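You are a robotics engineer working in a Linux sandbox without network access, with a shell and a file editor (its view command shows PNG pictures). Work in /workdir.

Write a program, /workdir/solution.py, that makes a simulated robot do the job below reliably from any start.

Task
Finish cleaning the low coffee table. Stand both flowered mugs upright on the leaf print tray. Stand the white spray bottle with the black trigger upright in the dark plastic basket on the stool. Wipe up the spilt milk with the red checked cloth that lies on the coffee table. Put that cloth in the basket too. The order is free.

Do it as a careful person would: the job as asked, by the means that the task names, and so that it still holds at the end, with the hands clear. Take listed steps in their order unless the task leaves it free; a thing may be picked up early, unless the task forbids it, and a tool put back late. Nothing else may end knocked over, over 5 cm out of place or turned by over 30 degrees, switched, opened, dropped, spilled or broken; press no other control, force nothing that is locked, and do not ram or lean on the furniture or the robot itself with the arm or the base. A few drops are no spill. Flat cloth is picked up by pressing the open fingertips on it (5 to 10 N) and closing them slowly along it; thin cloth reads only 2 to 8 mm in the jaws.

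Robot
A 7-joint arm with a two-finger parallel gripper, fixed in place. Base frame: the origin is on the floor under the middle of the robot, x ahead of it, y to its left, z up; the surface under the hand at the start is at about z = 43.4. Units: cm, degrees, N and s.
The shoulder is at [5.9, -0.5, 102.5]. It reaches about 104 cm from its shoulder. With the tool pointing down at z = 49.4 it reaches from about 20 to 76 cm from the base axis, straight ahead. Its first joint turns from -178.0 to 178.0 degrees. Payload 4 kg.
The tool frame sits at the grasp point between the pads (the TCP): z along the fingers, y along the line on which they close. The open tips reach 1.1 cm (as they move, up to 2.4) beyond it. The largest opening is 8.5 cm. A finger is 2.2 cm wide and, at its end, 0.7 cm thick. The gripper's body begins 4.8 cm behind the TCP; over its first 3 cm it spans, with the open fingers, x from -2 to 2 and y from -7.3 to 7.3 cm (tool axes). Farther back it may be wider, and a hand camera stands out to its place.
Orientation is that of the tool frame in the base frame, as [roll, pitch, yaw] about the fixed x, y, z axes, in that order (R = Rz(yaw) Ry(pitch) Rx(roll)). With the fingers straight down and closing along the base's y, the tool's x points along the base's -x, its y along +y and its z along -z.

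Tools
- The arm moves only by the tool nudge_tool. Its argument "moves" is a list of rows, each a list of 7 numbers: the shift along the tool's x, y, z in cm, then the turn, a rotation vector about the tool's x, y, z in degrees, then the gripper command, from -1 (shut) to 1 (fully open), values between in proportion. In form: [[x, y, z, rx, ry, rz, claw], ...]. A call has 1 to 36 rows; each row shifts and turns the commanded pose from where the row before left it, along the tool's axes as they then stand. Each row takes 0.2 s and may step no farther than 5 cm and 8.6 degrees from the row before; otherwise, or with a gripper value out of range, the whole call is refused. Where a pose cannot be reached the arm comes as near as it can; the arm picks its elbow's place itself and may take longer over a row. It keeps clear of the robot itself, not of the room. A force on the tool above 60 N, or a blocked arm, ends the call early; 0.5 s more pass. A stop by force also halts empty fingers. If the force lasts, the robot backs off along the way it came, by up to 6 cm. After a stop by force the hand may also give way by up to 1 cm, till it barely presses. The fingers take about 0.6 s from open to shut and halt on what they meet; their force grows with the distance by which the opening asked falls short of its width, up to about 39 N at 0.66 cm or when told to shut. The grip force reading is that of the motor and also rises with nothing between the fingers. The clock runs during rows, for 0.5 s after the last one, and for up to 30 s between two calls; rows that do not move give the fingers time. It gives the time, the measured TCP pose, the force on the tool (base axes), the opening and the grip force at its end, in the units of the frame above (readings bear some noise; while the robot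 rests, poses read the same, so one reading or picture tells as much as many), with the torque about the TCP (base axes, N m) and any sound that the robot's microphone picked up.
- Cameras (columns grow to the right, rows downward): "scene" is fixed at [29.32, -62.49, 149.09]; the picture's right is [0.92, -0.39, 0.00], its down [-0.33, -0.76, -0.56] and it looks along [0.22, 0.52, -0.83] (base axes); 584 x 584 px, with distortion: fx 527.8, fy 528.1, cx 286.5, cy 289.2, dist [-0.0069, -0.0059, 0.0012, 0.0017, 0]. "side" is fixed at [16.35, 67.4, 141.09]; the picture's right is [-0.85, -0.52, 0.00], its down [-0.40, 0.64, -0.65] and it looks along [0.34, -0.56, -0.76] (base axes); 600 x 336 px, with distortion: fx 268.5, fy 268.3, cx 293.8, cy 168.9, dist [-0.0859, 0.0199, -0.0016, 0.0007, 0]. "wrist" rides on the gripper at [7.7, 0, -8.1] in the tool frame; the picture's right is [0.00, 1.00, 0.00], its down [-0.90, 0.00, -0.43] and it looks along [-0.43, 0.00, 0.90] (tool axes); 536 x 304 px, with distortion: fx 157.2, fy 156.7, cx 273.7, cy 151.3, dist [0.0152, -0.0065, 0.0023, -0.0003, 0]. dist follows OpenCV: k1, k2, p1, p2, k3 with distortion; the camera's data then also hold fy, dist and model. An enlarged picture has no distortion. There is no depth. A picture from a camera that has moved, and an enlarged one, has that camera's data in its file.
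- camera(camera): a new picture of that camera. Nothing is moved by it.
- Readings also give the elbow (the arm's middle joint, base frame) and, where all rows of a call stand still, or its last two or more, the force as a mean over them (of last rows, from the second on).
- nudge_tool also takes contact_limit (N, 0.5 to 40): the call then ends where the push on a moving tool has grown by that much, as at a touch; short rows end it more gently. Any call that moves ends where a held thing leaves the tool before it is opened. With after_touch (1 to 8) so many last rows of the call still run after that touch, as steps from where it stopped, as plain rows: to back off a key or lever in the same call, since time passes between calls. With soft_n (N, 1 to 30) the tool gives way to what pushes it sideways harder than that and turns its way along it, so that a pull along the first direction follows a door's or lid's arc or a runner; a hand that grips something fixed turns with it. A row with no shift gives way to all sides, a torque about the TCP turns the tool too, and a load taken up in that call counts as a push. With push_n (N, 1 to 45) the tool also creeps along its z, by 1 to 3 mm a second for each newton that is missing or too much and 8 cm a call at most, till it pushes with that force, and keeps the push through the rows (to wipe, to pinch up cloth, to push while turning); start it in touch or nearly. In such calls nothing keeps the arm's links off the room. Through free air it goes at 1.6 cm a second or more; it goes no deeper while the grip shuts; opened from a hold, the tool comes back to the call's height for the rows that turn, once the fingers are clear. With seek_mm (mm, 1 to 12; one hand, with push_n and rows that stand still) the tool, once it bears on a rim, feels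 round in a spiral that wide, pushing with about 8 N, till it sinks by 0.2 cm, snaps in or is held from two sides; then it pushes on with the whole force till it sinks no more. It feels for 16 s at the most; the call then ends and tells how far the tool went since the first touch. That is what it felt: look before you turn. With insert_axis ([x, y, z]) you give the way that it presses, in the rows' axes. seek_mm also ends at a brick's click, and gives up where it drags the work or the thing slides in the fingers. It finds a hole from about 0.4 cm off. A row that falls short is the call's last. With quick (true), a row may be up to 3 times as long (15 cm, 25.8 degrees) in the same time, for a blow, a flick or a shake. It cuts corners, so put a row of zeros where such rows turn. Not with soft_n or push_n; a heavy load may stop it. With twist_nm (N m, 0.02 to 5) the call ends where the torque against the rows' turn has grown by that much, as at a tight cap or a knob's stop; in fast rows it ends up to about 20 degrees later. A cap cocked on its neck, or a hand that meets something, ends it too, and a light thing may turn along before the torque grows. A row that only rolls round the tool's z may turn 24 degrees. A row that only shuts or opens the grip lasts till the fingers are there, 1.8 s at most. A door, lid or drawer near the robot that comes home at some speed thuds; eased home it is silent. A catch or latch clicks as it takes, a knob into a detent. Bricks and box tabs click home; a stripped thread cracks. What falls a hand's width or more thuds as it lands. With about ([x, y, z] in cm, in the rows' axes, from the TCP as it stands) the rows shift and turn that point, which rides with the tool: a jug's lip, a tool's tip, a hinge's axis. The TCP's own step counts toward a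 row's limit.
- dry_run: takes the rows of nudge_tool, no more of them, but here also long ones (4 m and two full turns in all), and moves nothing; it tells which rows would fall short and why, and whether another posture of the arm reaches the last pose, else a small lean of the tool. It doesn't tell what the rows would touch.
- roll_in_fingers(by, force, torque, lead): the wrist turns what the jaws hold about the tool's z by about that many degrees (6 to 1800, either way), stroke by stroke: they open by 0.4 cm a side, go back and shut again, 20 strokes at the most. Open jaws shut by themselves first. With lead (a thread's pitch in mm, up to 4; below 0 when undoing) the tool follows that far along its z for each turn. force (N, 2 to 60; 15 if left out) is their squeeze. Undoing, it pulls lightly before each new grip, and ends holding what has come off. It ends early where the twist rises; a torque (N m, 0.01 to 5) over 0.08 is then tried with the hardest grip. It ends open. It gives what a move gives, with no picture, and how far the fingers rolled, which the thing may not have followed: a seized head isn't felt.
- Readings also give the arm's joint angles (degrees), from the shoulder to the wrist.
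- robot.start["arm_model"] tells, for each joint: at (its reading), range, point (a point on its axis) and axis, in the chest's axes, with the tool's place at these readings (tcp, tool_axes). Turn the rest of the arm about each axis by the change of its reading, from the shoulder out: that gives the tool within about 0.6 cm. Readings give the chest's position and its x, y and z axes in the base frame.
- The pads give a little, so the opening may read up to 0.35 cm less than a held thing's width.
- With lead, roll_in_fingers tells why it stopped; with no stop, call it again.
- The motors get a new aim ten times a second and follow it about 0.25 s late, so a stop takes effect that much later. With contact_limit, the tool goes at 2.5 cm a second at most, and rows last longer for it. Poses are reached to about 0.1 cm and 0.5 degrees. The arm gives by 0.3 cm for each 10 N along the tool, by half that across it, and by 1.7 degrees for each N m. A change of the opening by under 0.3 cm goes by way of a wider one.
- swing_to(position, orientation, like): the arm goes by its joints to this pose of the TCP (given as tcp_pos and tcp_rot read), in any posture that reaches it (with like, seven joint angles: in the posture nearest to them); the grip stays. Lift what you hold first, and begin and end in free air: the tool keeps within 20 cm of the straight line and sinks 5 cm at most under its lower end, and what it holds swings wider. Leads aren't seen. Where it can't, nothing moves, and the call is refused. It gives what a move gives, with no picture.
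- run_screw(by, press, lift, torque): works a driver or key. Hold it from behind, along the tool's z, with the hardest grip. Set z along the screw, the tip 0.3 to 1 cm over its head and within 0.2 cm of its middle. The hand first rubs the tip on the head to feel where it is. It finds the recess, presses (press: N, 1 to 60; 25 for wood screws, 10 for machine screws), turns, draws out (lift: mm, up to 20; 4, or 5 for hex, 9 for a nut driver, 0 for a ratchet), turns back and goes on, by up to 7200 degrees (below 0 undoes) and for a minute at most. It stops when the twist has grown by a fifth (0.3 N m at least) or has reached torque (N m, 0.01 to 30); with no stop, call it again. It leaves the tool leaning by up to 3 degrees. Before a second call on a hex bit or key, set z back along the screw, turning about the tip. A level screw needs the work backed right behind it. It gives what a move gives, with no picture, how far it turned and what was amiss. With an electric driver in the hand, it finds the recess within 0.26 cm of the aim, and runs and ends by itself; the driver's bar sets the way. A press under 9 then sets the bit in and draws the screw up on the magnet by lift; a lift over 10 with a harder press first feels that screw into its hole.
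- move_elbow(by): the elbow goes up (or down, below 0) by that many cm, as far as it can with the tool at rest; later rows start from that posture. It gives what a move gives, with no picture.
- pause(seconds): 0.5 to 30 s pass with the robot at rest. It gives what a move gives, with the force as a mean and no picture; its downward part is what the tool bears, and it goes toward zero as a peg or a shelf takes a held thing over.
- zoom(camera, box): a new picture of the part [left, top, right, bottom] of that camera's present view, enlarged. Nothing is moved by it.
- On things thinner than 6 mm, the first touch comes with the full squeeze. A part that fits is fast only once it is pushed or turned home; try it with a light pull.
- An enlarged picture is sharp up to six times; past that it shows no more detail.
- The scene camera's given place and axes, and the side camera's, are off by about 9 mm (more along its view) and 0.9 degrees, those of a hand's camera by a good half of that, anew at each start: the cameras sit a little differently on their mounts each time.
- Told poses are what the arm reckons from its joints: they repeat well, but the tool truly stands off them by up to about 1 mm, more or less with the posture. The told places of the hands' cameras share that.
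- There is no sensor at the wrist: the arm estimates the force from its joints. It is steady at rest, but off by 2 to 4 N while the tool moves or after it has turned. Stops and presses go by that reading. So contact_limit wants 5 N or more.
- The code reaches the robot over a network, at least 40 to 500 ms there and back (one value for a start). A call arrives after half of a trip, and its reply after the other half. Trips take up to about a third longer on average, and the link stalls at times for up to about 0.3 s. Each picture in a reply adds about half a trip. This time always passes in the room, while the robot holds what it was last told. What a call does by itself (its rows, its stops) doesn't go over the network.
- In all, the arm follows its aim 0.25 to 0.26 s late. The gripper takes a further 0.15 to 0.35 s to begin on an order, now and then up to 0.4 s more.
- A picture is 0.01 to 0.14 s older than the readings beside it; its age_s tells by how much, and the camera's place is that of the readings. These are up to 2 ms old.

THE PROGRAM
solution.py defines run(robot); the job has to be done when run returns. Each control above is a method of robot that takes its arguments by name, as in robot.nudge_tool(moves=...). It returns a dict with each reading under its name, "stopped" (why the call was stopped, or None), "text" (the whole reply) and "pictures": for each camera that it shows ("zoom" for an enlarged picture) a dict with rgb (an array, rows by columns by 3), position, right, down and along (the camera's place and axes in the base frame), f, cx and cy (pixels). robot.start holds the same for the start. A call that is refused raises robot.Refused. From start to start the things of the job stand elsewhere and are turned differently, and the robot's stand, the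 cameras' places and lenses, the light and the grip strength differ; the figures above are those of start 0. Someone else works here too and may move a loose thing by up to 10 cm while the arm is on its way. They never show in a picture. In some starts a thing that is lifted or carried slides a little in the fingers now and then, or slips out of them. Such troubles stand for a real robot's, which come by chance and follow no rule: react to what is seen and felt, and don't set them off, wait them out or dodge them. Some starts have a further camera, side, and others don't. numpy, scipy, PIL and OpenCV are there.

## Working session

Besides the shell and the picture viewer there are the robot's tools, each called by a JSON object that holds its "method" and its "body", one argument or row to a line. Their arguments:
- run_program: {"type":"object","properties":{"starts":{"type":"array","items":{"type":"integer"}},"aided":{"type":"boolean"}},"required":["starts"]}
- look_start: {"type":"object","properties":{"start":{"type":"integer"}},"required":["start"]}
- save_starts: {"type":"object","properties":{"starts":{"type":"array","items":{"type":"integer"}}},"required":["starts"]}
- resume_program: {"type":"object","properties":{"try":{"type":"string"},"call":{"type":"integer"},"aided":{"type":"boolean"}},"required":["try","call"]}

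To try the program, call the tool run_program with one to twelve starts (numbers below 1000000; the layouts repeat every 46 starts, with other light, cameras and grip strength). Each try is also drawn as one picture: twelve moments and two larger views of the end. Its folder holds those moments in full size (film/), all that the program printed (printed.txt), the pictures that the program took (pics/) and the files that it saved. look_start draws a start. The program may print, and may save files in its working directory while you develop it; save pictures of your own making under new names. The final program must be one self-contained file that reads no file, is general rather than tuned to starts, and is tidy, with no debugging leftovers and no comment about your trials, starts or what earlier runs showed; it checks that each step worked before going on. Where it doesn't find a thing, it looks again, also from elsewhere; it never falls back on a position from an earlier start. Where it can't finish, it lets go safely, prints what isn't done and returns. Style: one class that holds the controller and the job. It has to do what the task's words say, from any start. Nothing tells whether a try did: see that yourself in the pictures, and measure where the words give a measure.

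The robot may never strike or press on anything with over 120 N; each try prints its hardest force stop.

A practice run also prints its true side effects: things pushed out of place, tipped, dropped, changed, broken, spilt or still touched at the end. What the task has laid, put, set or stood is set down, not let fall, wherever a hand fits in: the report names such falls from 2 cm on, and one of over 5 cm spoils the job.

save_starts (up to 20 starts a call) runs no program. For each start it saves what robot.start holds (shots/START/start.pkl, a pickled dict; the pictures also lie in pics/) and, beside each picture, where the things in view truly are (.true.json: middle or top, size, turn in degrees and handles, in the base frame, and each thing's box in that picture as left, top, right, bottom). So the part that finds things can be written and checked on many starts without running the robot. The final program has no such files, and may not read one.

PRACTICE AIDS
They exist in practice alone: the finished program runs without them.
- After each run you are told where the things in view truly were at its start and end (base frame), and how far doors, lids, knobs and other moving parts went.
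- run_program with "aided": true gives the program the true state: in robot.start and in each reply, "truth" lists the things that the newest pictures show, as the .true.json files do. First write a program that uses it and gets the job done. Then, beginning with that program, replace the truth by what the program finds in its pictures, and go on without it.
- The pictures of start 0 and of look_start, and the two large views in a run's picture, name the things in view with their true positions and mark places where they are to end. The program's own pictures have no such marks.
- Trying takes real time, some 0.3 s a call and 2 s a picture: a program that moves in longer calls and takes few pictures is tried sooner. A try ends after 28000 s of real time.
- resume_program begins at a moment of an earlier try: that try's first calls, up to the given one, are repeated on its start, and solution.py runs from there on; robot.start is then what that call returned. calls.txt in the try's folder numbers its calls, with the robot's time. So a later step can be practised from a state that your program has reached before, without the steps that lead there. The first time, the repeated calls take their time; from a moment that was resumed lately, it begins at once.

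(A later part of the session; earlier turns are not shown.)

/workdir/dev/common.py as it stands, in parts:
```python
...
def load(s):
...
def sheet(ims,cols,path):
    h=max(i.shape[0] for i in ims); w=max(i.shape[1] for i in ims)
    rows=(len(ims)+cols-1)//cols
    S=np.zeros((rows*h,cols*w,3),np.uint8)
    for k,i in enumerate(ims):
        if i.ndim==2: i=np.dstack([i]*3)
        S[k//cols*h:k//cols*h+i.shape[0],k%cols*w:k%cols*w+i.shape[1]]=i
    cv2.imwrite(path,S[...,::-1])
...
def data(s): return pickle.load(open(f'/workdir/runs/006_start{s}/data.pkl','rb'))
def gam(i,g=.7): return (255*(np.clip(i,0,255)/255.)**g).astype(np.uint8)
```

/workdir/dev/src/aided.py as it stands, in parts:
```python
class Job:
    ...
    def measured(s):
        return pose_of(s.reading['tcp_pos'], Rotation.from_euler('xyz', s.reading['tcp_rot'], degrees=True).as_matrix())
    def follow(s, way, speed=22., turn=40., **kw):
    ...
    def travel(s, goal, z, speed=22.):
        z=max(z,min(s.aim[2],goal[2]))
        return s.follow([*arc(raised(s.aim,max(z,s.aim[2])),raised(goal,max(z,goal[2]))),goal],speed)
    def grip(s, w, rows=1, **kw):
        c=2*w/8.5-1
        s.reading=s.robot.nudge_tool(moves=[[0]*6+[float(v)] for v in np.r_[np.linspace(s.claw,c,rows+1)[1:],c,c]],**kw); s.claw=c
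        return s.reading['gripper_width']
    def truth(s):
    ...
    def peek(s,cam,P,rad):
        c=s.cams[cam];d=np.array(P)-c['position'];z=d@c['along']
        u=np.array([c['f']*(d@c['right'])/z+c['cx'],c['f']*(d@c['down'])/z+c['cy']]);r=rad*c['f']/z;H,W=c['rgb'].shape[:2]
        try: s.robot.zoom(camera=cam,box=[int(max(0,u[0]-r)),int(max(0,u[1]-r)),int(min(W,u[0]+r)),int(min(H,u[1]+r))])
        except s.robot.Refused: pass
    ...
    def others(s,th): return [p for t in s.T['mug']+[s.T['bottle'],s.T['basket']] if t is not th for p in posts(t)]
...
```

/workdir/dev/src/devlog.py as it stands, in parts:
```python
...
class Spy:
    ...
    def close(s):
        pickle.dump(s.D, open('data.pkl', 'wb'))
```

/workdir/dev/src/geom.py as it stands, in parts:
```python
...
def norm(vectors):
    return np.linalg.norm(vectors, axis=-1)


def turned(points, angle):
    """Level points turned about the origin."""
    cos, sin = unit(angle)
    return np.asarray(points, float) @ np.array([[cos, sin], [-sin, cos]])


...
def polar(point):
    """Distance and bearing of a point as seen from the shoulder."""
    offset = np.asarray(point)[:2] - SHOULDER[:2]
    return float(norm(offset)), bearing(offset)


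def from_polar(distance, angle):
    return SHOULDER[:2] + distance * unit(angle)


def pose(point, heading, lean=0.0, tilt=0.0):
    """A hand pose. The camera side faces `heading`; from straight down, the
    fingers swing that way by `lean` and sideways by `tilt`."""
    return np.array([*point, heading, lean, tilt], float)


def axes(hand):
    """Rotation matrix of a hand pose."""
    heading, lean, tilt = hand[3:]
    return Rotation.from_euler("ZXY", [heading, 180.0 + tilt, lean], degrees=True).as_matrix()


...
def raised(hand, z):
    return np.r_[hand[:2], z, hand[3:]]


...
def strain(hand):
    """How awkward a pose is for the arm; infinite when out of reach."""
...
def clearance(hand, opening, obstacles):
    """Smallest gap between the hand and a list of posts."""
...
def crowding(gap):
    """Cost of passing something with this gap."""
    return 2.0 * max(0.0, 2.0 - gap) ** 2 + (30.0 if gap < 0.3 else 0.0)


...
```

{"method": "run_program", "body": {
  "starts": [1,4,12,17,22,23],
  "aided": true
}}

```text
start 1: the program ran to its end; ended at 222 s after 129 calls; force stops 0; side effects: none; picture: runs/007_start1/film.png
truly, at the start (base frame, cm): flowered mug middle [67.3, -17.5, 47.7], turned -119.0 degrees; leaf print tray top [34.0, -20.8, 43.7], turned -87.0 degrees; flowered mug middle [75.0, 3.1, 47.7], turned -157.0 degrees; spray bottle middle [26.2, 20.0, 52.0], turned 90.0 degrees; plastic basket top [47.8, 50.1, 45.3], turned 92.0 degrees; checked cloth middle [52.8, 15.2, 43.5], its own corners [[66.2, 1.5, 43.5], [66.6, 27.5, 43.5], [40.3, 28.3, 43.5], [39.9, 2.2, 43.5]], 100% lying open; plastic basket middle [47.8, 50.1, 50.7], turned 92.0 degrees; leaf print tray middle [34.0, -20.8, 44.2], turned -87.0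 degrees
truly, at the end (base frame, cm): flowered mug middle [31.8, -14.3, 48.0], turned 173.0 degrees; leaf print tray top [34.0, -20.8, 43.7], turned -87.0 degrees; flowered mug middle [32.4, -27.2, 48.0], turned -174.0 degrees; spray bottle middle [42.7, 50.0, 53.9], turned 54.0 degrees; plastic basket top [47.8, 50.1, 45.3], turned 92.0 degrees; checked cloth middle [52.9, 50.3, 47.3], its own corners [[45.7, 55.4, 45.4], [52.1, 52.3, 45.4], [54.5, 48.7, 45.4], [56.2, 47.6, 45.6]], 17% lying open; plastic basket middle [47.8, 50.1, 50.7], turned 92.0 degrees
truly, parts that move: black spray nozzle turns from 0 (shut) to 90 (open) degrees: 90 at the start, 90 to 90 on the way, 90 at the end; black spray trigger turns from 0 (shut) to 22 (open) degrees: -0 at the start, -0 to -0 on the way, -0 at the end
bottle lean [0. 0.] w 2.09 2.09 touch -0.04
mug lean [0. 0.] w 7.37 7.3 touch -0.04
moved mug [-0.3 -3. ]
LOST mug lift stopped in row 7: the held thing left the tool; the commanded pose is now the measured one [76.5  0.8 60.4  7.8 10.1 -0.2]
mug lean [15.  0.] w 7.3 7.3 touch -0.06
cloth w 0.19 0.19 None
wipe 15.0 None 0.19
stow [ 53.  50.  53. 122.  10.   0.] 1.6 None None None 0.19

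start 4: the program ran to its end; ended at 218 s after 136 calls; force stops 0; side effects: none; picture: runs/007_start4/film.png
truly, at the start (base frame, cm): flowered mug middle [74.1, 18.8, 47.7], turned -126.0 degrees; leaf print tray top [58.9, -9.1, 43.7], turned 130.0 degrees; flowered mug middle [61.1, 37.8, 47.7], turned -78.0 degrees; spray bottle middle [20.4, 26.2, 52.0], turned 135.0 degrees; plastic basket top [0.1, 72.5, 45.3], turned 48.0 degrees; checked cloth middle [26.7, 48.1, 43.5], its own corners [[45.8, 47.9, 43.5], [27.6, 66.5, 43.5], [8.5, 48.5, 43.5], [26.7, 29.8, 43.5]], 100% lying open; plastic basket middle [0.1, 72.5, 50.7], turned 48.0 degrees; spray head middle [21.0, 25.7, 54.6], turned 135.0 degrees; black spray nozzle middle [24.6, 22.0, 64.0], turned to 90.0 degrees (shut 0.0, open 90.0); black spray trigger middle [23.8, 22.8, 60.6], turned to -0.0 degrees (shut 0.0, open 22.0)
truly, at the end (base frame, cm): flowered mug middle [52.9, -4.6, 48.0], turned -169.0 degrees; leaf print tray top [58.9, -9.1, 43.7], turned 130.0 degrees; flowered mug middle [61.6, -15.3, 48.0], turned -133.0 degrees; spray bottle middle [20.4, 26.2, 52.0], turned 135.0 degrees; plastic basket top [0.1, 72.5, 45.3], turned 48.0 degrees; checked cloth middle [-2.9, 76.0, 47.9], its own corners [[0.0, 74.8, 45.4], [-3.6, 78.4, 45.6], [-9.4, 78.2, 45.4], [-0.2, 71.5, 45.7]], 19% lying open; plastic basket middle [0.1, 72.5, 50.7], turned 48.0 degrees
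truly, parts that move: black spray nozzle turns from 0 (shut) to 90 (open) degrees: 90 at the start, 90 to 90 on the way, 90 at the end; black spray trigger turns from 0 (shut) to 22 (open) degrees: -0 at the start, -0 to -0 on the way, -0 at the end
LOST bottle grasp None [ 20.4  26.2  71.4 134.9  -0.    0. ]
LOST bottle grasp None [ 20.4  26.2  71.4 134.9  -0.    0. ]
LOST bottle grasp None [ 2.040e+01  2.620e+01  7.130e+01  1.353e+02  1.000e-01 -2.000e-01]
mug lean [10.  0.] w 7.37 7.37 touch -0.05
mug lean [0. 0.] w 7.27 7.27 touch -0.17
cloth w 0.19 0.19 None
wipe 20.0 None 0.19
stow [-3. 76. 53. 68. 20.  0.] 2.9 None None None 0.19

start 12: the program ran to its end; ended at 193 s after 112 calls; force stops 0; side effects: none; picture: runs/007_start12/film.png
truly, at the start (base frame, cm): flowered mug middle [52.7, 66.4, 47.7], turned 113.0 degrees; leaf print tray top [75.6, 41.7, 43.7], turned 100.0 degrees; flowered mug middle [43.0, 32.4, 47.7], turned 23.0 degrees; spray bottle middle [85.8, 5.0, 52.0], turned -90.0 degrees; plastic basket top [68.5, -28.5, 45.3], turned 9.0 degrees; checked cloth middle [62.2, 9.8, 43.5], its own corners [[48.8, 23.5, 43.5], [48.4, -2.5, 43.5], [74.7, -3.3, 43.5], [75.1, 22.8, 43.5]], 100% lying open; plastic basket middle [68.5, -28.5, 50.7], turned 9.0 degrees
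truly, at the end (base frame, cm): flowered mug middle [75.6, 49.7, 48.0], turned 65.0 degrees; leaf print tray top [75.6, 41.7, 43.7], turned 100.0 degrees; flowered mug middle [78.5, 35.4, 48.0], turned 0.0 degrees; spray bottle middle [67.6, -23.4, 53.9], turned -171.0 degrees; plastic basket top [68.5, -28.5, 45.3], turned 9.0 degrees; checked cloth middle [69.0, -32.2, 48.3], its own corners [[65.1, -36.7, 46.7], [63.4, -39.9, 46.6], [74.4, -28.9, 45.5], [72.1, -29.1, 45.4]], 19% lying open; plastic basket middle [68.5, -28.5, 50.7], turned 9.0 degrees
truly, parts that move: black spray nozzle turns from 0 (shut) to 90 (open) degrees: 90 at the start, 90 to 90 on the way, 90 at the end; black spray trigger turns from 0 (shut) to 22 (open) degrees: -0 at the start, -0 to -0 on the way, -0 at the end
bottle lean [  0. -15.] w 2.69 2.06 touch 0.33
mug lean [40.  0.] w 7.21 7.24 touch 0.1
mug lean [25.  0.] w 7.31 7.31 touch -0.02
cloth w 0.21 0.21 None
wipe 0.0 None 0.21
stow [ 69. -33.  53.  29.  20.   0.] 1.6 None None None 0.21

start 17: the program ran to its end; ended at 244 s after 111 calls; force stops 0; side effects: none; picture: runs/007_start17/film.png
truly, at the start (base frame, cm): flowered mug middle [86.8, 6.1, 47.7], turned 46.0 degrees; leaf print tray top [54.9, -7.6, 43.7], turned -144.0 degrees; flowered mug middle [59.3, 37.8, 47.7], turned -178.0 degrees; spray bottle middle [25.7, 20.9, 52.0], turned 135.0 degrees; plastic basket top [9.1, 62.9, 45.3], turned 45.0 degrees; checked cloth middle [33.7, 41.0, 43.5], its own corners [[52.8, 40.8, 43.5], [34.7, 59.5, 43.5], [15.6, 41.4, 43.5], [33.7, 22.7, 43.5]], 100% lying open; plastic basket middle [9.1, 62.9, 50.7], turned 45.0 degrees; spray head middle [26.3, 20.4, 54.6], turned 135.0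 degrees; black spray nozzle middle [29.9, 16.7, 64.0], turned to 90.0 degrees (shut 0.0, open 90.0); black spray trigger middle [29.1, 17.5, 60.6], turned to -0.0 degrees (shut 0.0, open 22.0)
truly, at the end (base frame, cm): flowered mug middle [61.7, -3.1, 48.0], turned 26.0 degrees; leaf print tray top [54.9, -7.6, 43.7], turned -144.0 degrees; flowered mug middle [48.1, -10.3, 48.0], turned 146.0 degrees; spray bottle middle [12.8, 59.1, 53.9], turned 83.0 degrees; plastic basket top [9.1, 62.9, 45.3], turned 45.0 degrees; checked cloth middle [6.7, 66.6, 47.7], its own corners [[6.8, 67.4, 45.4], [1.6, 71.2, 47.3], [7.0, 62.1, 46.5], [6.7, 60.3, 45.7]], 19% lying open; plastic basket middle [9.1, 62.9, 50.7], turned 45.0 degrees
truly, parts that move: black spray nozzle turns from 0 (shut) to 90 (open) degrees: 90 at the start, 90 to 90 on the way, 90 at the end; black spray trigger turns from 0 (shut) to 22 (open) degrees: -0 at the start, -0 to -0 on the way, -0 at the end
bottle lean [0. 0.] w 2.09 2.09 touch 0.02
mug lean [30.  0.] w 7.26 7.26 touch -0.06
mug lean [0. 0.] w 7.37 7.33 touch -0.15
cloth w 0.68 0.68 None
wipe 15.0 None 0.23
stow [ 6. 66. 53. 90.  0.  0.] 1.8 None None None 0.23

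start 22: the program ran to its end; ended at 184 s after 111 calls; force stops 3, the hardest at 73 N; side effects: cloth was laid on the spill, not wiped over it; picture: runs/007_start22/film.png
truly, at the start (base frame, cm): flowered mug middle [8.9, 74.0, 47.7], turned -153.0 degrees; leaf print tray top [46.4, 70.0, 43.7], turned 121.0 degrees; flowered mug middle [31.5, 53.7, 47.7], turned 32.0 degrees; spray bottle middle [64.9, 50.8, 52.0], turned -45.0 degrees; plastic basket top [78.3, 22.0, 45.3], turned -24.0 degrees; checked cloth middle [51.3, 43.9, 43.7], its own corners [[32.3, 44.2, 43.5], [50.4, 25.5, 43.5], [69.3, 43.9, 43.5], [51.2, 61.6, 43.8]], 100% lying open; plastic basket middle [78.3, 22.0, 50.7], turned -24.0 degrees
truly, at the end (base frame, cm): flowered mug middle [48.1, 63.5, 48.0], turned -141.0 degrees; leaf print tray top [46.4, 70.0, 43.7], turned 121.0 degrees; flowered mug middle [44.4, 76.8, 48.0], turned 49.0 degrees; spray bottle middle [80.4, 17.7, 54.1], turned 1.0 degrees; plastic basket top [78.8, 21.9, 45.3], turned -24.0 degrees; checked cloth middle [75.9, 20.1, 46.6], its own corners [[72.3, 27.1, 50.9], [80.1, 27.4, 47.1], [85.4, 18.3, 48.3], [75.5, 25.6, 46.4]], 25% lying open; plastic basket middle [78.8, 21.9, 50.7], turned -24.0 degrees
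truly, parts that move: black spray nozzle turns from 0 (shut) to 90 (open) degrees: 90 at the start, 90 to 90 on the way, 90 at the end; black spray trigger turns from 0 (shut) to 22 (open) degrees: -0 at the start, -0 to -0 on the way, -0 at the end
bottle lean [ 5. 11.] w 2.65 2.08 touch 0.43
mug lean [25.  0.] w 7.28 7.25 touch 0.03
mug lean [35.  0.] w 7.28 7.28 touch -0.09
cloth moved
cloth moved
cloth moved
wipe 0.0 None 8.55
stow [ 81.  26.  53. -24.  35.   0.] 0.0 None None None 8.55

start 23: the program ran to its end; ended at 162 s after 95 calls; force stops 1, the hardest at 62 N; side effects: basket tipped; mug tipped; basket was pushed out of place; spray/cap is still touched; spray trigger is still touched; mug does not stay where it was left; picture: runs/007_start23/film.png
truly, at the start (base frame, cm): flowered mug middle [51.1, 46.0, 47.7], turned -130.0 degrees; leaf print tray top [71.1, 46.7, 43.7], turned -89.0 degrees; flowered mug middle [48.5, 25.0, 47.7], turned -72.0 degrees; spray bottle middle [76.3, 5.0, 52.0], turned -90.0 degrees; plastic basket top [66.8, -25.7, 45.3], turned 155.0 degrees; checked cloth middle [62.2, 10.5, 44.5], its own corners [[48.6, 23.2, 46.2], [48.7, 0.3, 43.5], [74.3, -2.4, 43.5], [74.0, 21.8, 43.5]], 87% lying open; plastic basket middle [66.8, -25.7, 50.7], turned 155.0 degrees; black spray nozzle middle [76.3, 10.9, 64.0], turned to 90.0 degrees (shut 0.0, open 90.0); spray head middle [76.3, 5.8, 54.6], turned -90.0 degrees; black spray trigger middle [76.3, 9.8, 60.6], turned to -0.0 degrees (shut 0.0, open 22.0)
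truly, at the end (base frame, cm): flowered mug middle [69.5, 39.3, 48.0], turned -149.0 degrees; leaf print tray top [71.1, 46.7, 43.7], turned -89.0 degrees; flowered mug middle [29.3, 49.6, 51.3], turned -37.0 degrees; spray bottle middle [27.8, 45.6, 91.9], turned -135.0 degrees; plastic basket top [46.2, -13.4, 7.7], turned -172.0 degrees; checked cloth middle [28.0, 49.5, 70.6], its own corners [[30.6, 48.9, 54.0], [26.1, 47.6, 59.4], [23.6, 41.4, 80.8], [31.0, 44.1, 72.3]], 11% lying open; plastic basket middle [40.9, -14.2, 8.7], turned -172.0 degrees; black spray trigger middle [29.7, 49.2, 100.9], turned to -0.0 degrees (shut 0.0, open 22.0); spray head middle [27.9, 46.2, 94.5], turned -135.0 degrees; black spray nozzle middle [30.0, 50.0, 104.4], turned to 90.0 degrees (shut 0.0, open 90.0)
truly, parts that move: black spray nozzle turns from 0 (shut) to 90 (open) degrees: 90 at the start, 90 to 90 on the way, 90 at the end; black spray trigger turns from 0 (shut) to 22 (open) degrees: -0 at the start, -0 to -0 on the way, -0 at the end
target moved bottle [-0.4 -0.9  0.  -0.8  0.   0. ]
target moved bottle [-0.3 -0.8  0.  -0.7  0.   0. ]
target moved bottle [-0.3 -0.8  0.  -0.7  0.   0. ]
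bottle lean [0. 0.] w 2.08 2.08 touch -0.01
mug lean [20.  0.] w 7.2 7.2 touch -0.01
LYING mug
cloth w 2.27 1.79 None
wipe 0.0 None 1.66
stow [51. -7. 53. 25. 30.  0.] 1.3 None None stopped in row 11: the force on the tool changed by as much as was asked; the commanded pose now lies on the row's line, as far along as the tool got 1.89
```

```bash
cd /workdir; echo S1; grep -B3 -A4 "left the tool" runs/007_start1/log.txt | cut -c1-260; echo S4; sed -n 7,11p runs/007_start4/log.txt | cut -c1-420; echo S23; sed -n 13,34p runs/007_start23/log.txt | grep -v "camera {"| cut -c1-250; echo; grep -h -o "\] [a-z].*" runs/007_*/log.txt | grep -v "^\] [Fw] " | sed 's/[0-9.]\+/N/g' | sort | uniq -c | sort -rn | head; grep -h -o " j \[[^]]*\] .\+" runs/007_*/log.txt | sed 's/ j \[[^]]*\]//; s/[0-9.]\+/N/g' | sort | uniq -c | sort -rn | cut -c1-300 | head -20
```

```text
S1
58 work/move/grip 3  t 92.6 [76.47, 0.81, 49.17] [179.8, -10.2, 7.8] F [-0.9, -2.4, -0.3] w 7.41 32.8 j [-2, 92, -5, 41, 6, 37, 6] mean force: [-0.27, -1.29, 0.27]
59 work/move/truth camera {'camera': 'wrist'} 
   # [('mug', [33.7, -14.5], 43.7, 173.0, 0), ('mug', [76.5, 0.9], 43.4, -157.0, 0), ('tray', [34.0, -20.8], 43.4, -87.0, 0), ('bottle', [42.7, 50.0], 45.3, 234.0, 0), ('basket', [47.8, 50.1], 45.0, 182.0, 0), ('cloth', [52.8, 15.2], 43.4, 0, 0)]
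60 work/move/follow 7  t 95.1 [76.49, 0.79, 60.38] [179.8, -10.1, 7.8] F [-0.8, -1.8, -3.0] w 0.0 26.6 j [-2, 78, -5, 52, 6, 40, 5] stopped in row 7: the held thing left the tool; the commanded pose is now the measured one
61 work/move/lost 0 {'seconds': 2} t 97.8 [76.48, 0.8, 60.3] [179.8, -10.1, 7.8] F [0.2, -2.7, -1.3] w 0.0 26.4 j [-2, 78, -5, 52, 6, 40, 5] mean force: [-0.48, -2.06, -1.65]
62 work/move/lost/truth camera {'camera': 'wrist'} 
   # [('mug', [33.7, -14.5], 43.7, 173.0, 0), ('mug', [79.1, 2.3], 43.4, -145.0, 0), ('tray', [34.0, -20.8], 43.4, -87.0, 0), ('bottle', [42.7, 50.0], 45.3, 234.0, 0), ('basket', [47.8, 50.1], 45.0, 182.0, 0), ('cloth', [52.8, 15.2], 43.4, 0, 0)]
63 work/move/lost/peek zoom {'camera': 'scene', 'box': [116, 319, 353, 557]} 
S4
   # plan 1.1 [ 20.4  26.2  63.8 135.    0.    0. ] 180
5 work/move/travel/follow 12  t 12.3 [20.37, 26.16, 71.74] [-180.0, 0.1, 134.9] F [0.0, -0.2, 0.4] w 8.52 0.0 j [58, 42, -4, 135, 36, 5, 38] 
6 work/move/truth camera {'camera': 'wrist'} 
   # [('mug', [75.2, 20.4], 43.4, -126.0, 0), ('mug', [60.7, 39.7], 43.4, -78.0, 0), ('tray', [58.9, -9.1], 43.4, 130.0, 0), ('bottle', [20.4, 26.2], 43.4, 315.0, 0), ('basket', [0.1, 72.5], 45.0, 138.0, 0), ('cloth', [26.7, 48.1], 43.4, 0, 0)]
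7 work/move/follow 4  t 13.4 [20.39, 26.24, 71.34] [-180.0, 0.0, 134.9] F [1.4, 0.6, 1.1] w 8.52 0.0 j [59, 42, -3, 135, 36, 4, 38] out of reach, approached as far as the arm can: row 2 (row 2: the arm would meet the robot's body; short by 1.1 cm and 0.0 degrees)
S23
   # [('mug', [52.4, 47.5], 43.4, -130.0, 0), ('mug', [47.9, 26.9], 43.4, -72.0, 0), ('tray', [71.1, 46.7], 43.4, -89.0, 0), ('bottle', [76.3, 5.0], 43.4, 90.0, 0), ('basket', [66.8, -25.7], 45.0, 245.0, 0), ('cloth', [62.2, 10.5], 43.4, 0, 0)]
10 work/move/grip 10  t 21.0 [76.26, 5.04, 63.78] [179.8, -0.1, 89.8] F [-0.3, -0.7, 1.1] w 2.08 23.2 j [0, 84, -16, 31, 17, 66, 81] mean force: [-0.4, -0.68, 1.06]
11 work/move/grip 3  t 22.2 [76.26, 5.04, 63.78] [179.8, -0.1, 89.8] F [-0.4, -1.0, 1.0] w 2.08 33.1 j [0, 84, -16, 31, 17, 66, 81] mean force: [-0.33, -0.84, 1.01]
   # [('mug', [52.4, 47.5], 43.4, -130.0, 0), ('mug', [47.9, 26.9], 43.4, -72.0, 0), ('tray', [71.1, 46.7], 43.4, -89.0, 0), ('bottle', [76.3, 5.0], 43.4, 90.0, 0), ('basket', [66.8, -25.7], 45.0, 245.0, 0), ('cloth', [62.2, 10.5], 43.4, 0, 0)]
13 work/move/peek zoom {'camera': 'scene', 'box': [154, 249, 332, 427]} 
14 work/move/follow 9  t 25.7 [76.29, 4.99, 79.26] [-179.9, -0.2, 89.9] F [0.1, -0.6, -4.0] w 2.08 33.6 j [0, 72, -17, 30, 16, 79, 81] 
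   # [('mug', [52.4, 47.5], 43.4, -130.0, 0), ('mug', [48.7, 25.9], 43.4, -61.0, 0), ('tray', [71.1, 46.7], 43.4, -89.0, 0), ('bottle', [76.2, 5.0], 58.9, 90.0, 0), ('basket', [66.8, -25.7], 45.0, 245.0, 0), ('cloth', [65.4, 10.6], 43.4, 0, 0)]
16 work/move/travel/follow 17  t 30.6 [64.61, -30.38, 79.27] [179.6, 0.1, -27.4] F [-0.9, -0.2, -3.6] w 2.08 32.9 j [-26, 62, 3, 51, -3, 67, 1] 
   # [('mug', [52.4, 47.5], 43.4, -130.0, 0), ('mug', [64.0, -2.3], 43.4, -58.0, 0), ('tray', [71.1, 46.7], 43.4, -89.0, 0), ('bottle', [64.6, -30.4], 58.9, 333.0, 0), ('basket', [66.5, -26.6], 45.0, 244.0, 0), ('cloth', [70.6, -17.8], 43.4, 0, 0)]
18 work/move/travel/follow 3  t 32.0 [64.17, -31.22, 79.17] [179.9, 0.0, -28.3] F [0.5, 0.0, -4.2] w 2.08 33.6 j [-27, 62, 3, 51, -3, 67, 2] 
   # [('mug', [52.4, 47.5], 43.4, -130.0, 0), ('mug', [64.2, -3.3], 43.4, -58.0, 0), ('tray', [71.1, 46.7], 43.4, -89.0, 0), ('bottle', [64.1, -31.1], 58.8, 332.0, 0), ('basket', [66.2, -27.4], 45.0, 244.0, 0), ('cloth', [70.3, -18.6], 43.4, 0, 0)]
20 work/move/travel/follow 3  t 33.4 [63.94, -32.02, 79.26] [179.8, 0.1, -29.1] F [0.6, 0.4, -2.4] w 2.08 33.6 j [-28, 62, 3, 50, -3, 68, 1] 
   # [('mug', [52.4, 47.5], 43.4, -130.0, 0), ('mug', [64.3, -3.9], 43.4, -58.0, 0), ('tray', [71.1, 46.7], 43.4, -89.0, 0), ('bottle', [63.9, -32.0], 58.9, 331.0, 0), ('basket', [65.9, -28.2], 45.0, 244.0, 0), ('cloth', [70.2, -19.5], 43.4, 0, 0)]
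22 work/move/follow 9  t 36.1 [63.59, -32.81, 68.64] [-180.0, 0.1, -29.4] F [-0.1, -0.5, -0.9] w 2.08 33.1 j [-29, 71, 3, 52, -4, 58, 2] 
   # [('mug', [52.4, 47.5], 43.4, -130.0, 0), ('mug', [64.9, -8.2], 35.4, -61.0, 62), ('tray', [71.1, 46.7], 43.4, -89.0, 0), ('bottle', [63.5, -32.7], 48.3, 331.0, 0), ('basket', [65.2, -29.6], 45.0, 246.0, 0), ('cloth', [69.1, -20.6], 43.4, 0, 0)]

     30  stops so far: N, the hardest at N N
     26  stopped in row N: the force on the tool changed by as much as was asked; the commanded pose now lies on the row's line, as far along as the tool got
     14  mean force: [-N, -N, -N]
     11  mean force: [N, -N, -N]
     10  mean force: [N, N, -N]
      9  mean force: [-N, N, N]
      9  mean force: [-N, -N, N]
      8  mean force: [-N, N, -N]
      7  mean force: [N, N, N]
      6  out of reach, approached as far as the arm can: row N (row N: the arm would meet the robot's body; short by N cm and N degrees)
      4  stops so far: N, the hardest at N N|stopped in row N: the force on the tool passed its limit at N N (the readings are from after the stop); the commanded pose is now the measured one
      4  mean force: [N, -N, N]
      3  stops so far: N, the hardest at N N|stopped in row N: the force on the tool changed by as much as was asked; the commanded pose now lies on the row's line, as far along as the tool got
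      1  stopped in row N: the held thing left the tool; the commanded pose is now the measured one
      1  mean force: [N, -N, N]|stops so far: N, the hardest at N N
      1  mean force: [N, -N, -N]|stops so far: N, the hardest at N N
      1  mean force: [-N, N, N]|stops so far: N, the hardest at N N
      1  heard: thud|stops so far: N, the hardest at N N
```

View /workdir/runs/007_start23/film.png

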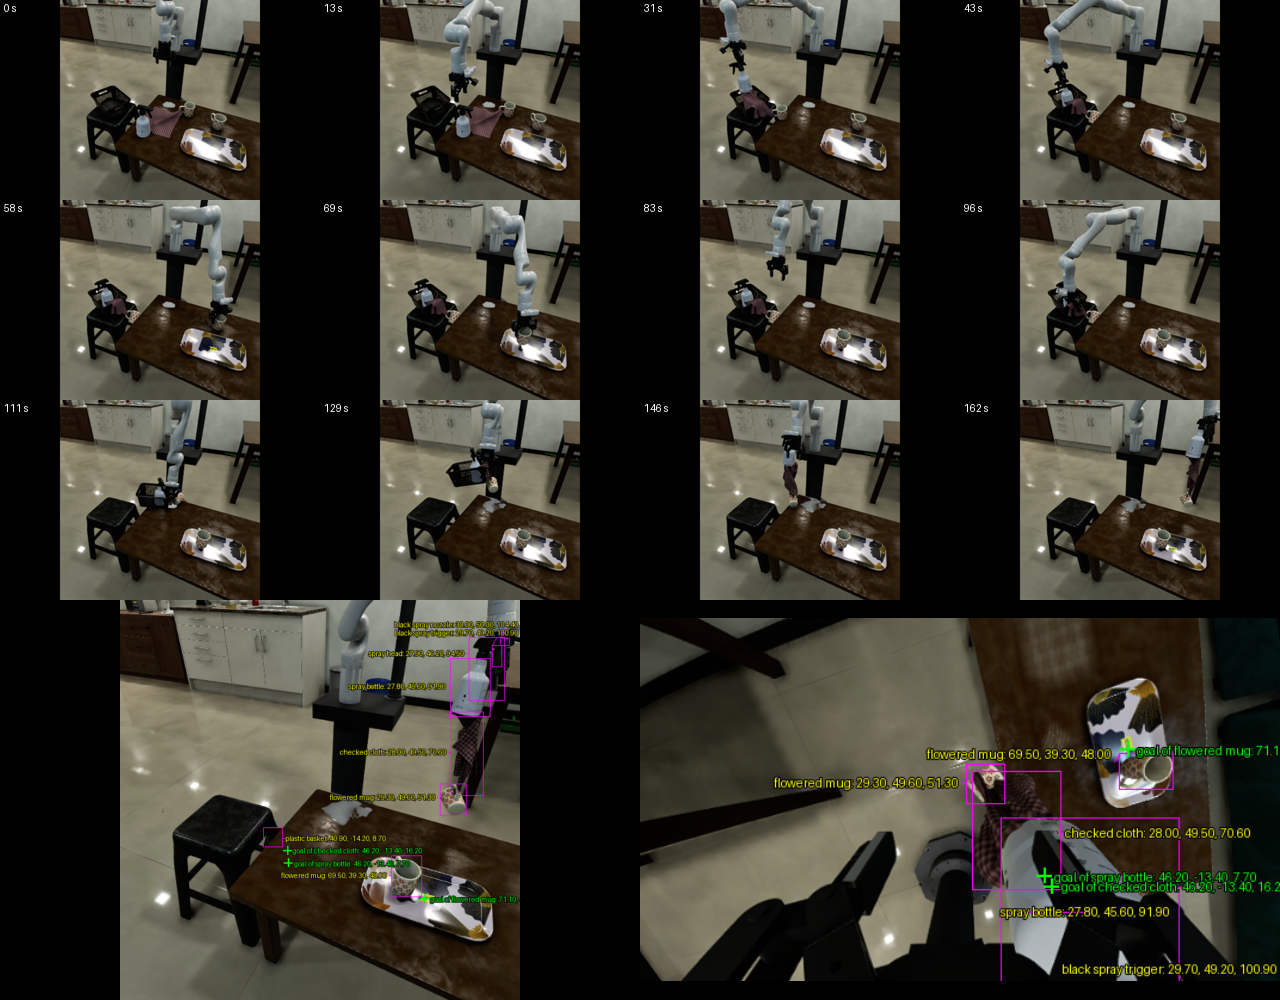

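```bash
cd /workdir
grep -v "camera {" runs/007_start22/log.txt | sed -n 12,22p | cut -c1-260 | sed "s/.*('bottle'/bottle/"; cd dev; python3 -c "
from common import *
ims=[]
for s in (22,23):
    D=pickle.load(open(f'../runs/007_start{s}/data.pkl','rb'))
    z=[d for d in D if d['cam']=='scene' and 'peek' in d['tag']][0]
    ims.append(gam(z['pic']['rgb'][200:506,24:560]))
    ims.append(gam([d for d in data(s) if d['tag']=='cloth'][0]['pic']['rgb']))
    ims.append(gam([d for d in D if d['n']==z['n']+2][0]['pic']['rgb']))
ims+=[gam(d['pic']['rgb']) for d in data(23) if d['tag']=='cal'][1:2]
ims+=[gam(d['pic']['rgb']) for d in data(5) if d['tag']=='cloth']
ims+=[gam(d['pic']['rgb']) for d in data(3) if d['tag']=='cloth']
sheet(ims,3,'a.png')
"
```

```text
11 work/move/grip 3  t 24.1 [64.76, 50.71, 63.91] [-169.5, -4.8, -46.0] F [-0.9, -0.9, 1.9] w 2.65 22.7 j [44, 88, 12, 21, -8, 61, -87] mean force: [-0.97, -0.85, 1.73]
bottle, [65.3, 51.2], 43.4, 135.0, 3), ('basket', [78.3, 22.0], 45.0, 66.0, 0), ('cloth', [51.9, 44.3], 43.4, 0, 0)]
13 work/move/peek zoom {'camera': 'scene', 'box': [158, 143, 312, 297]} 
14 work/move/follow 9  t 26.7 [64.8, 50.75, 79.3] [-169.2, -4.8, -46.0] F [-0.4, 0.2, -4.4] w 2.08 26.1 j [44, 75, 12, 23, -7, 72, -86] 
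bottle, [66.4, 52.3], 58.2, 135.0, 10), ('basket', [78.3, 22.0], 45.0, 66.0, 0), ('cloth', [59.8, 49.2], 43.4, 0, 0)]
16 work/move/travel/follow 14  t 30.2 [76.06, 17.16, 79.23] [-179.7, -4.9, 13.6] F [-0.8, -0.2, -4.4] w 2.08 25.8 j [14, 68, 0, 36, 0, 70, 0] 
bottle, [76.2, 17.2], 58.5, 194.0, 1), ('basket', [78.4, 21.9], 45.0, 66.0, 0), ('cloth', [69.6, 20.1], 43.4, 0, 0)]
18 work/move/follow 9  t 32.7 [76.11, 17.19, 68.68] [-179.8, -5.0, 13.5] F [-0.9, -1.2, -2.7] w 2.08 25.5 j [14, 76, 0, 38, 0, 61, 0] 
bottle, [76.3, 17.2], 48.0, 194.0, 1), ('basket', [78.4, 21.9], 45.0, 66.0, 0), ('cloth', [70.5, 19.0], 43.4, 0, 0)]
20 work/move/follow 16 {'contact_limit': 6} t 36.5 [76.18, 17.25, 66.13] [-179.8, -4.9, 13.5] F [-0.6, 1.2, -0.3] w 2.08 25.8 j [14, 79, 0, 37, -1, 60, 0] stopped in row 15: the force on the tool changed by as much as was asked; the commanded pose now lies on 
21 work/move/follow 5 {'contact_limit': 6} t 37.9 [76.11, 17.27, 66.13] [-180.0, -4.9, 14.0] F [-0.3, -0.1, -0.5] w 2.08 25.3 j [14, 79, 0, 37, 0, 59, 0] stopped in row 4: the force on the tool changed by as much as was asked; the commanded pose now lies on th
```

View /workdir/dev/a.png

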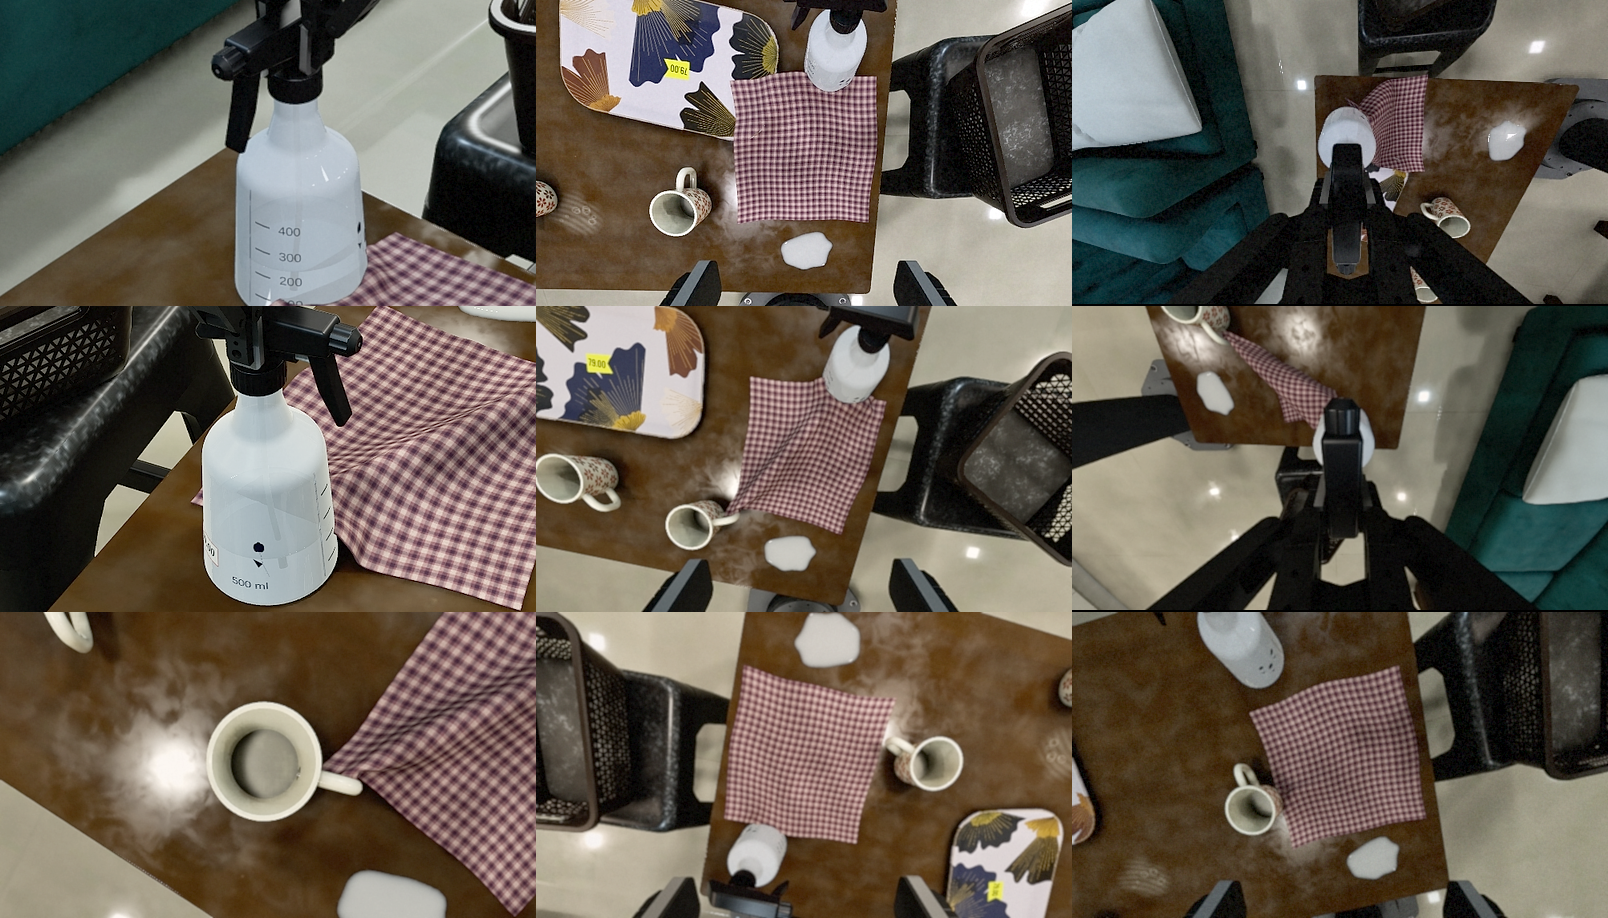

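```bash
cd /workdir && cat > dev/src/exp1.py <<'E'
class Exp(Job):
    def st(s):
        s.truth(); return np.array([m.xy for m in sorted(s.T['mug'],key=lambda m:norm(m.xy-s.c0))][:1]+[s.T['bottle'].xy,s.T['tray'].xy])
    def work(s):
        a=polar(s.aim)[1];h=pose([*from_polar(55,a),92],a,15)
        cl=[t for t in s.robot.start['truth'] if t['name']=='checked cloth'][0];oc=np.array(cl['own_corners'])[:,:2]
        s.c0=c=np.array(cl['centre'][:2]);a=polar(c)[1];h=pose([*from_polar(55,a),85],a,15)
        s.reading=s.robot.swing_to(position=h[:3].tolist(),orientation=Rotation.from_matrix(axes(h)).as_euler('xyz',degrees=True).tolist(),like=[a,29,0,94,0,42,0]);s.aim=h
        A=s.st()
        u=oc[0]+oc[1]-oc[2]-oc[3];u/=norm(u);v=turned(u,90)
        near_b=norm(A[1]-c)<18;near_m=norm(A[0]-c)<23
        d=u*near_b+v*near_m
        if norm(d)==0: d=u
        d=d/norm(d)
        obs=s.others(None)
        h=min((pose([*c,50],hd) for hd in range(0,360,15)),key=lambda h:strain(h)+crowding(clearance(raised(h,45),8.5,obs)-1))
        s.travel(raised(h,56),72);s.follow([raised(h,47)],10);s.follow([raised(h,44.3)],2,contact_limit=7)
        w=s.grip(0,12,push_n=8);s.aim=s.measured()
        s.follow([raised(h,47)],4);B=s.st();s.peek('scene',[*c,45],24)
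        h[:2]+=9*d
        s.follow([raised(h,47)],4);C=s.st();s.peek('scene',[*c,45],24)
        r=s.follow([raised(h,72)],6);D=s.st();s.peek('scene',[*c,52],26)
        print(w,s.reading['gripper_width'],r,'mug,bottle,tray moved:',[norm(X-A).round(1).tolist() for X in(B,C,D)])
def run(robot):
    spy=Spy(robot)
    try: Exp(spy).work()
    finally: spy.close()
E
cat dev/src/geom.py dev/src/devlog.py dev/src/aided.py dev/src/exp1.py > solution.py
```

```text
(no output)
```

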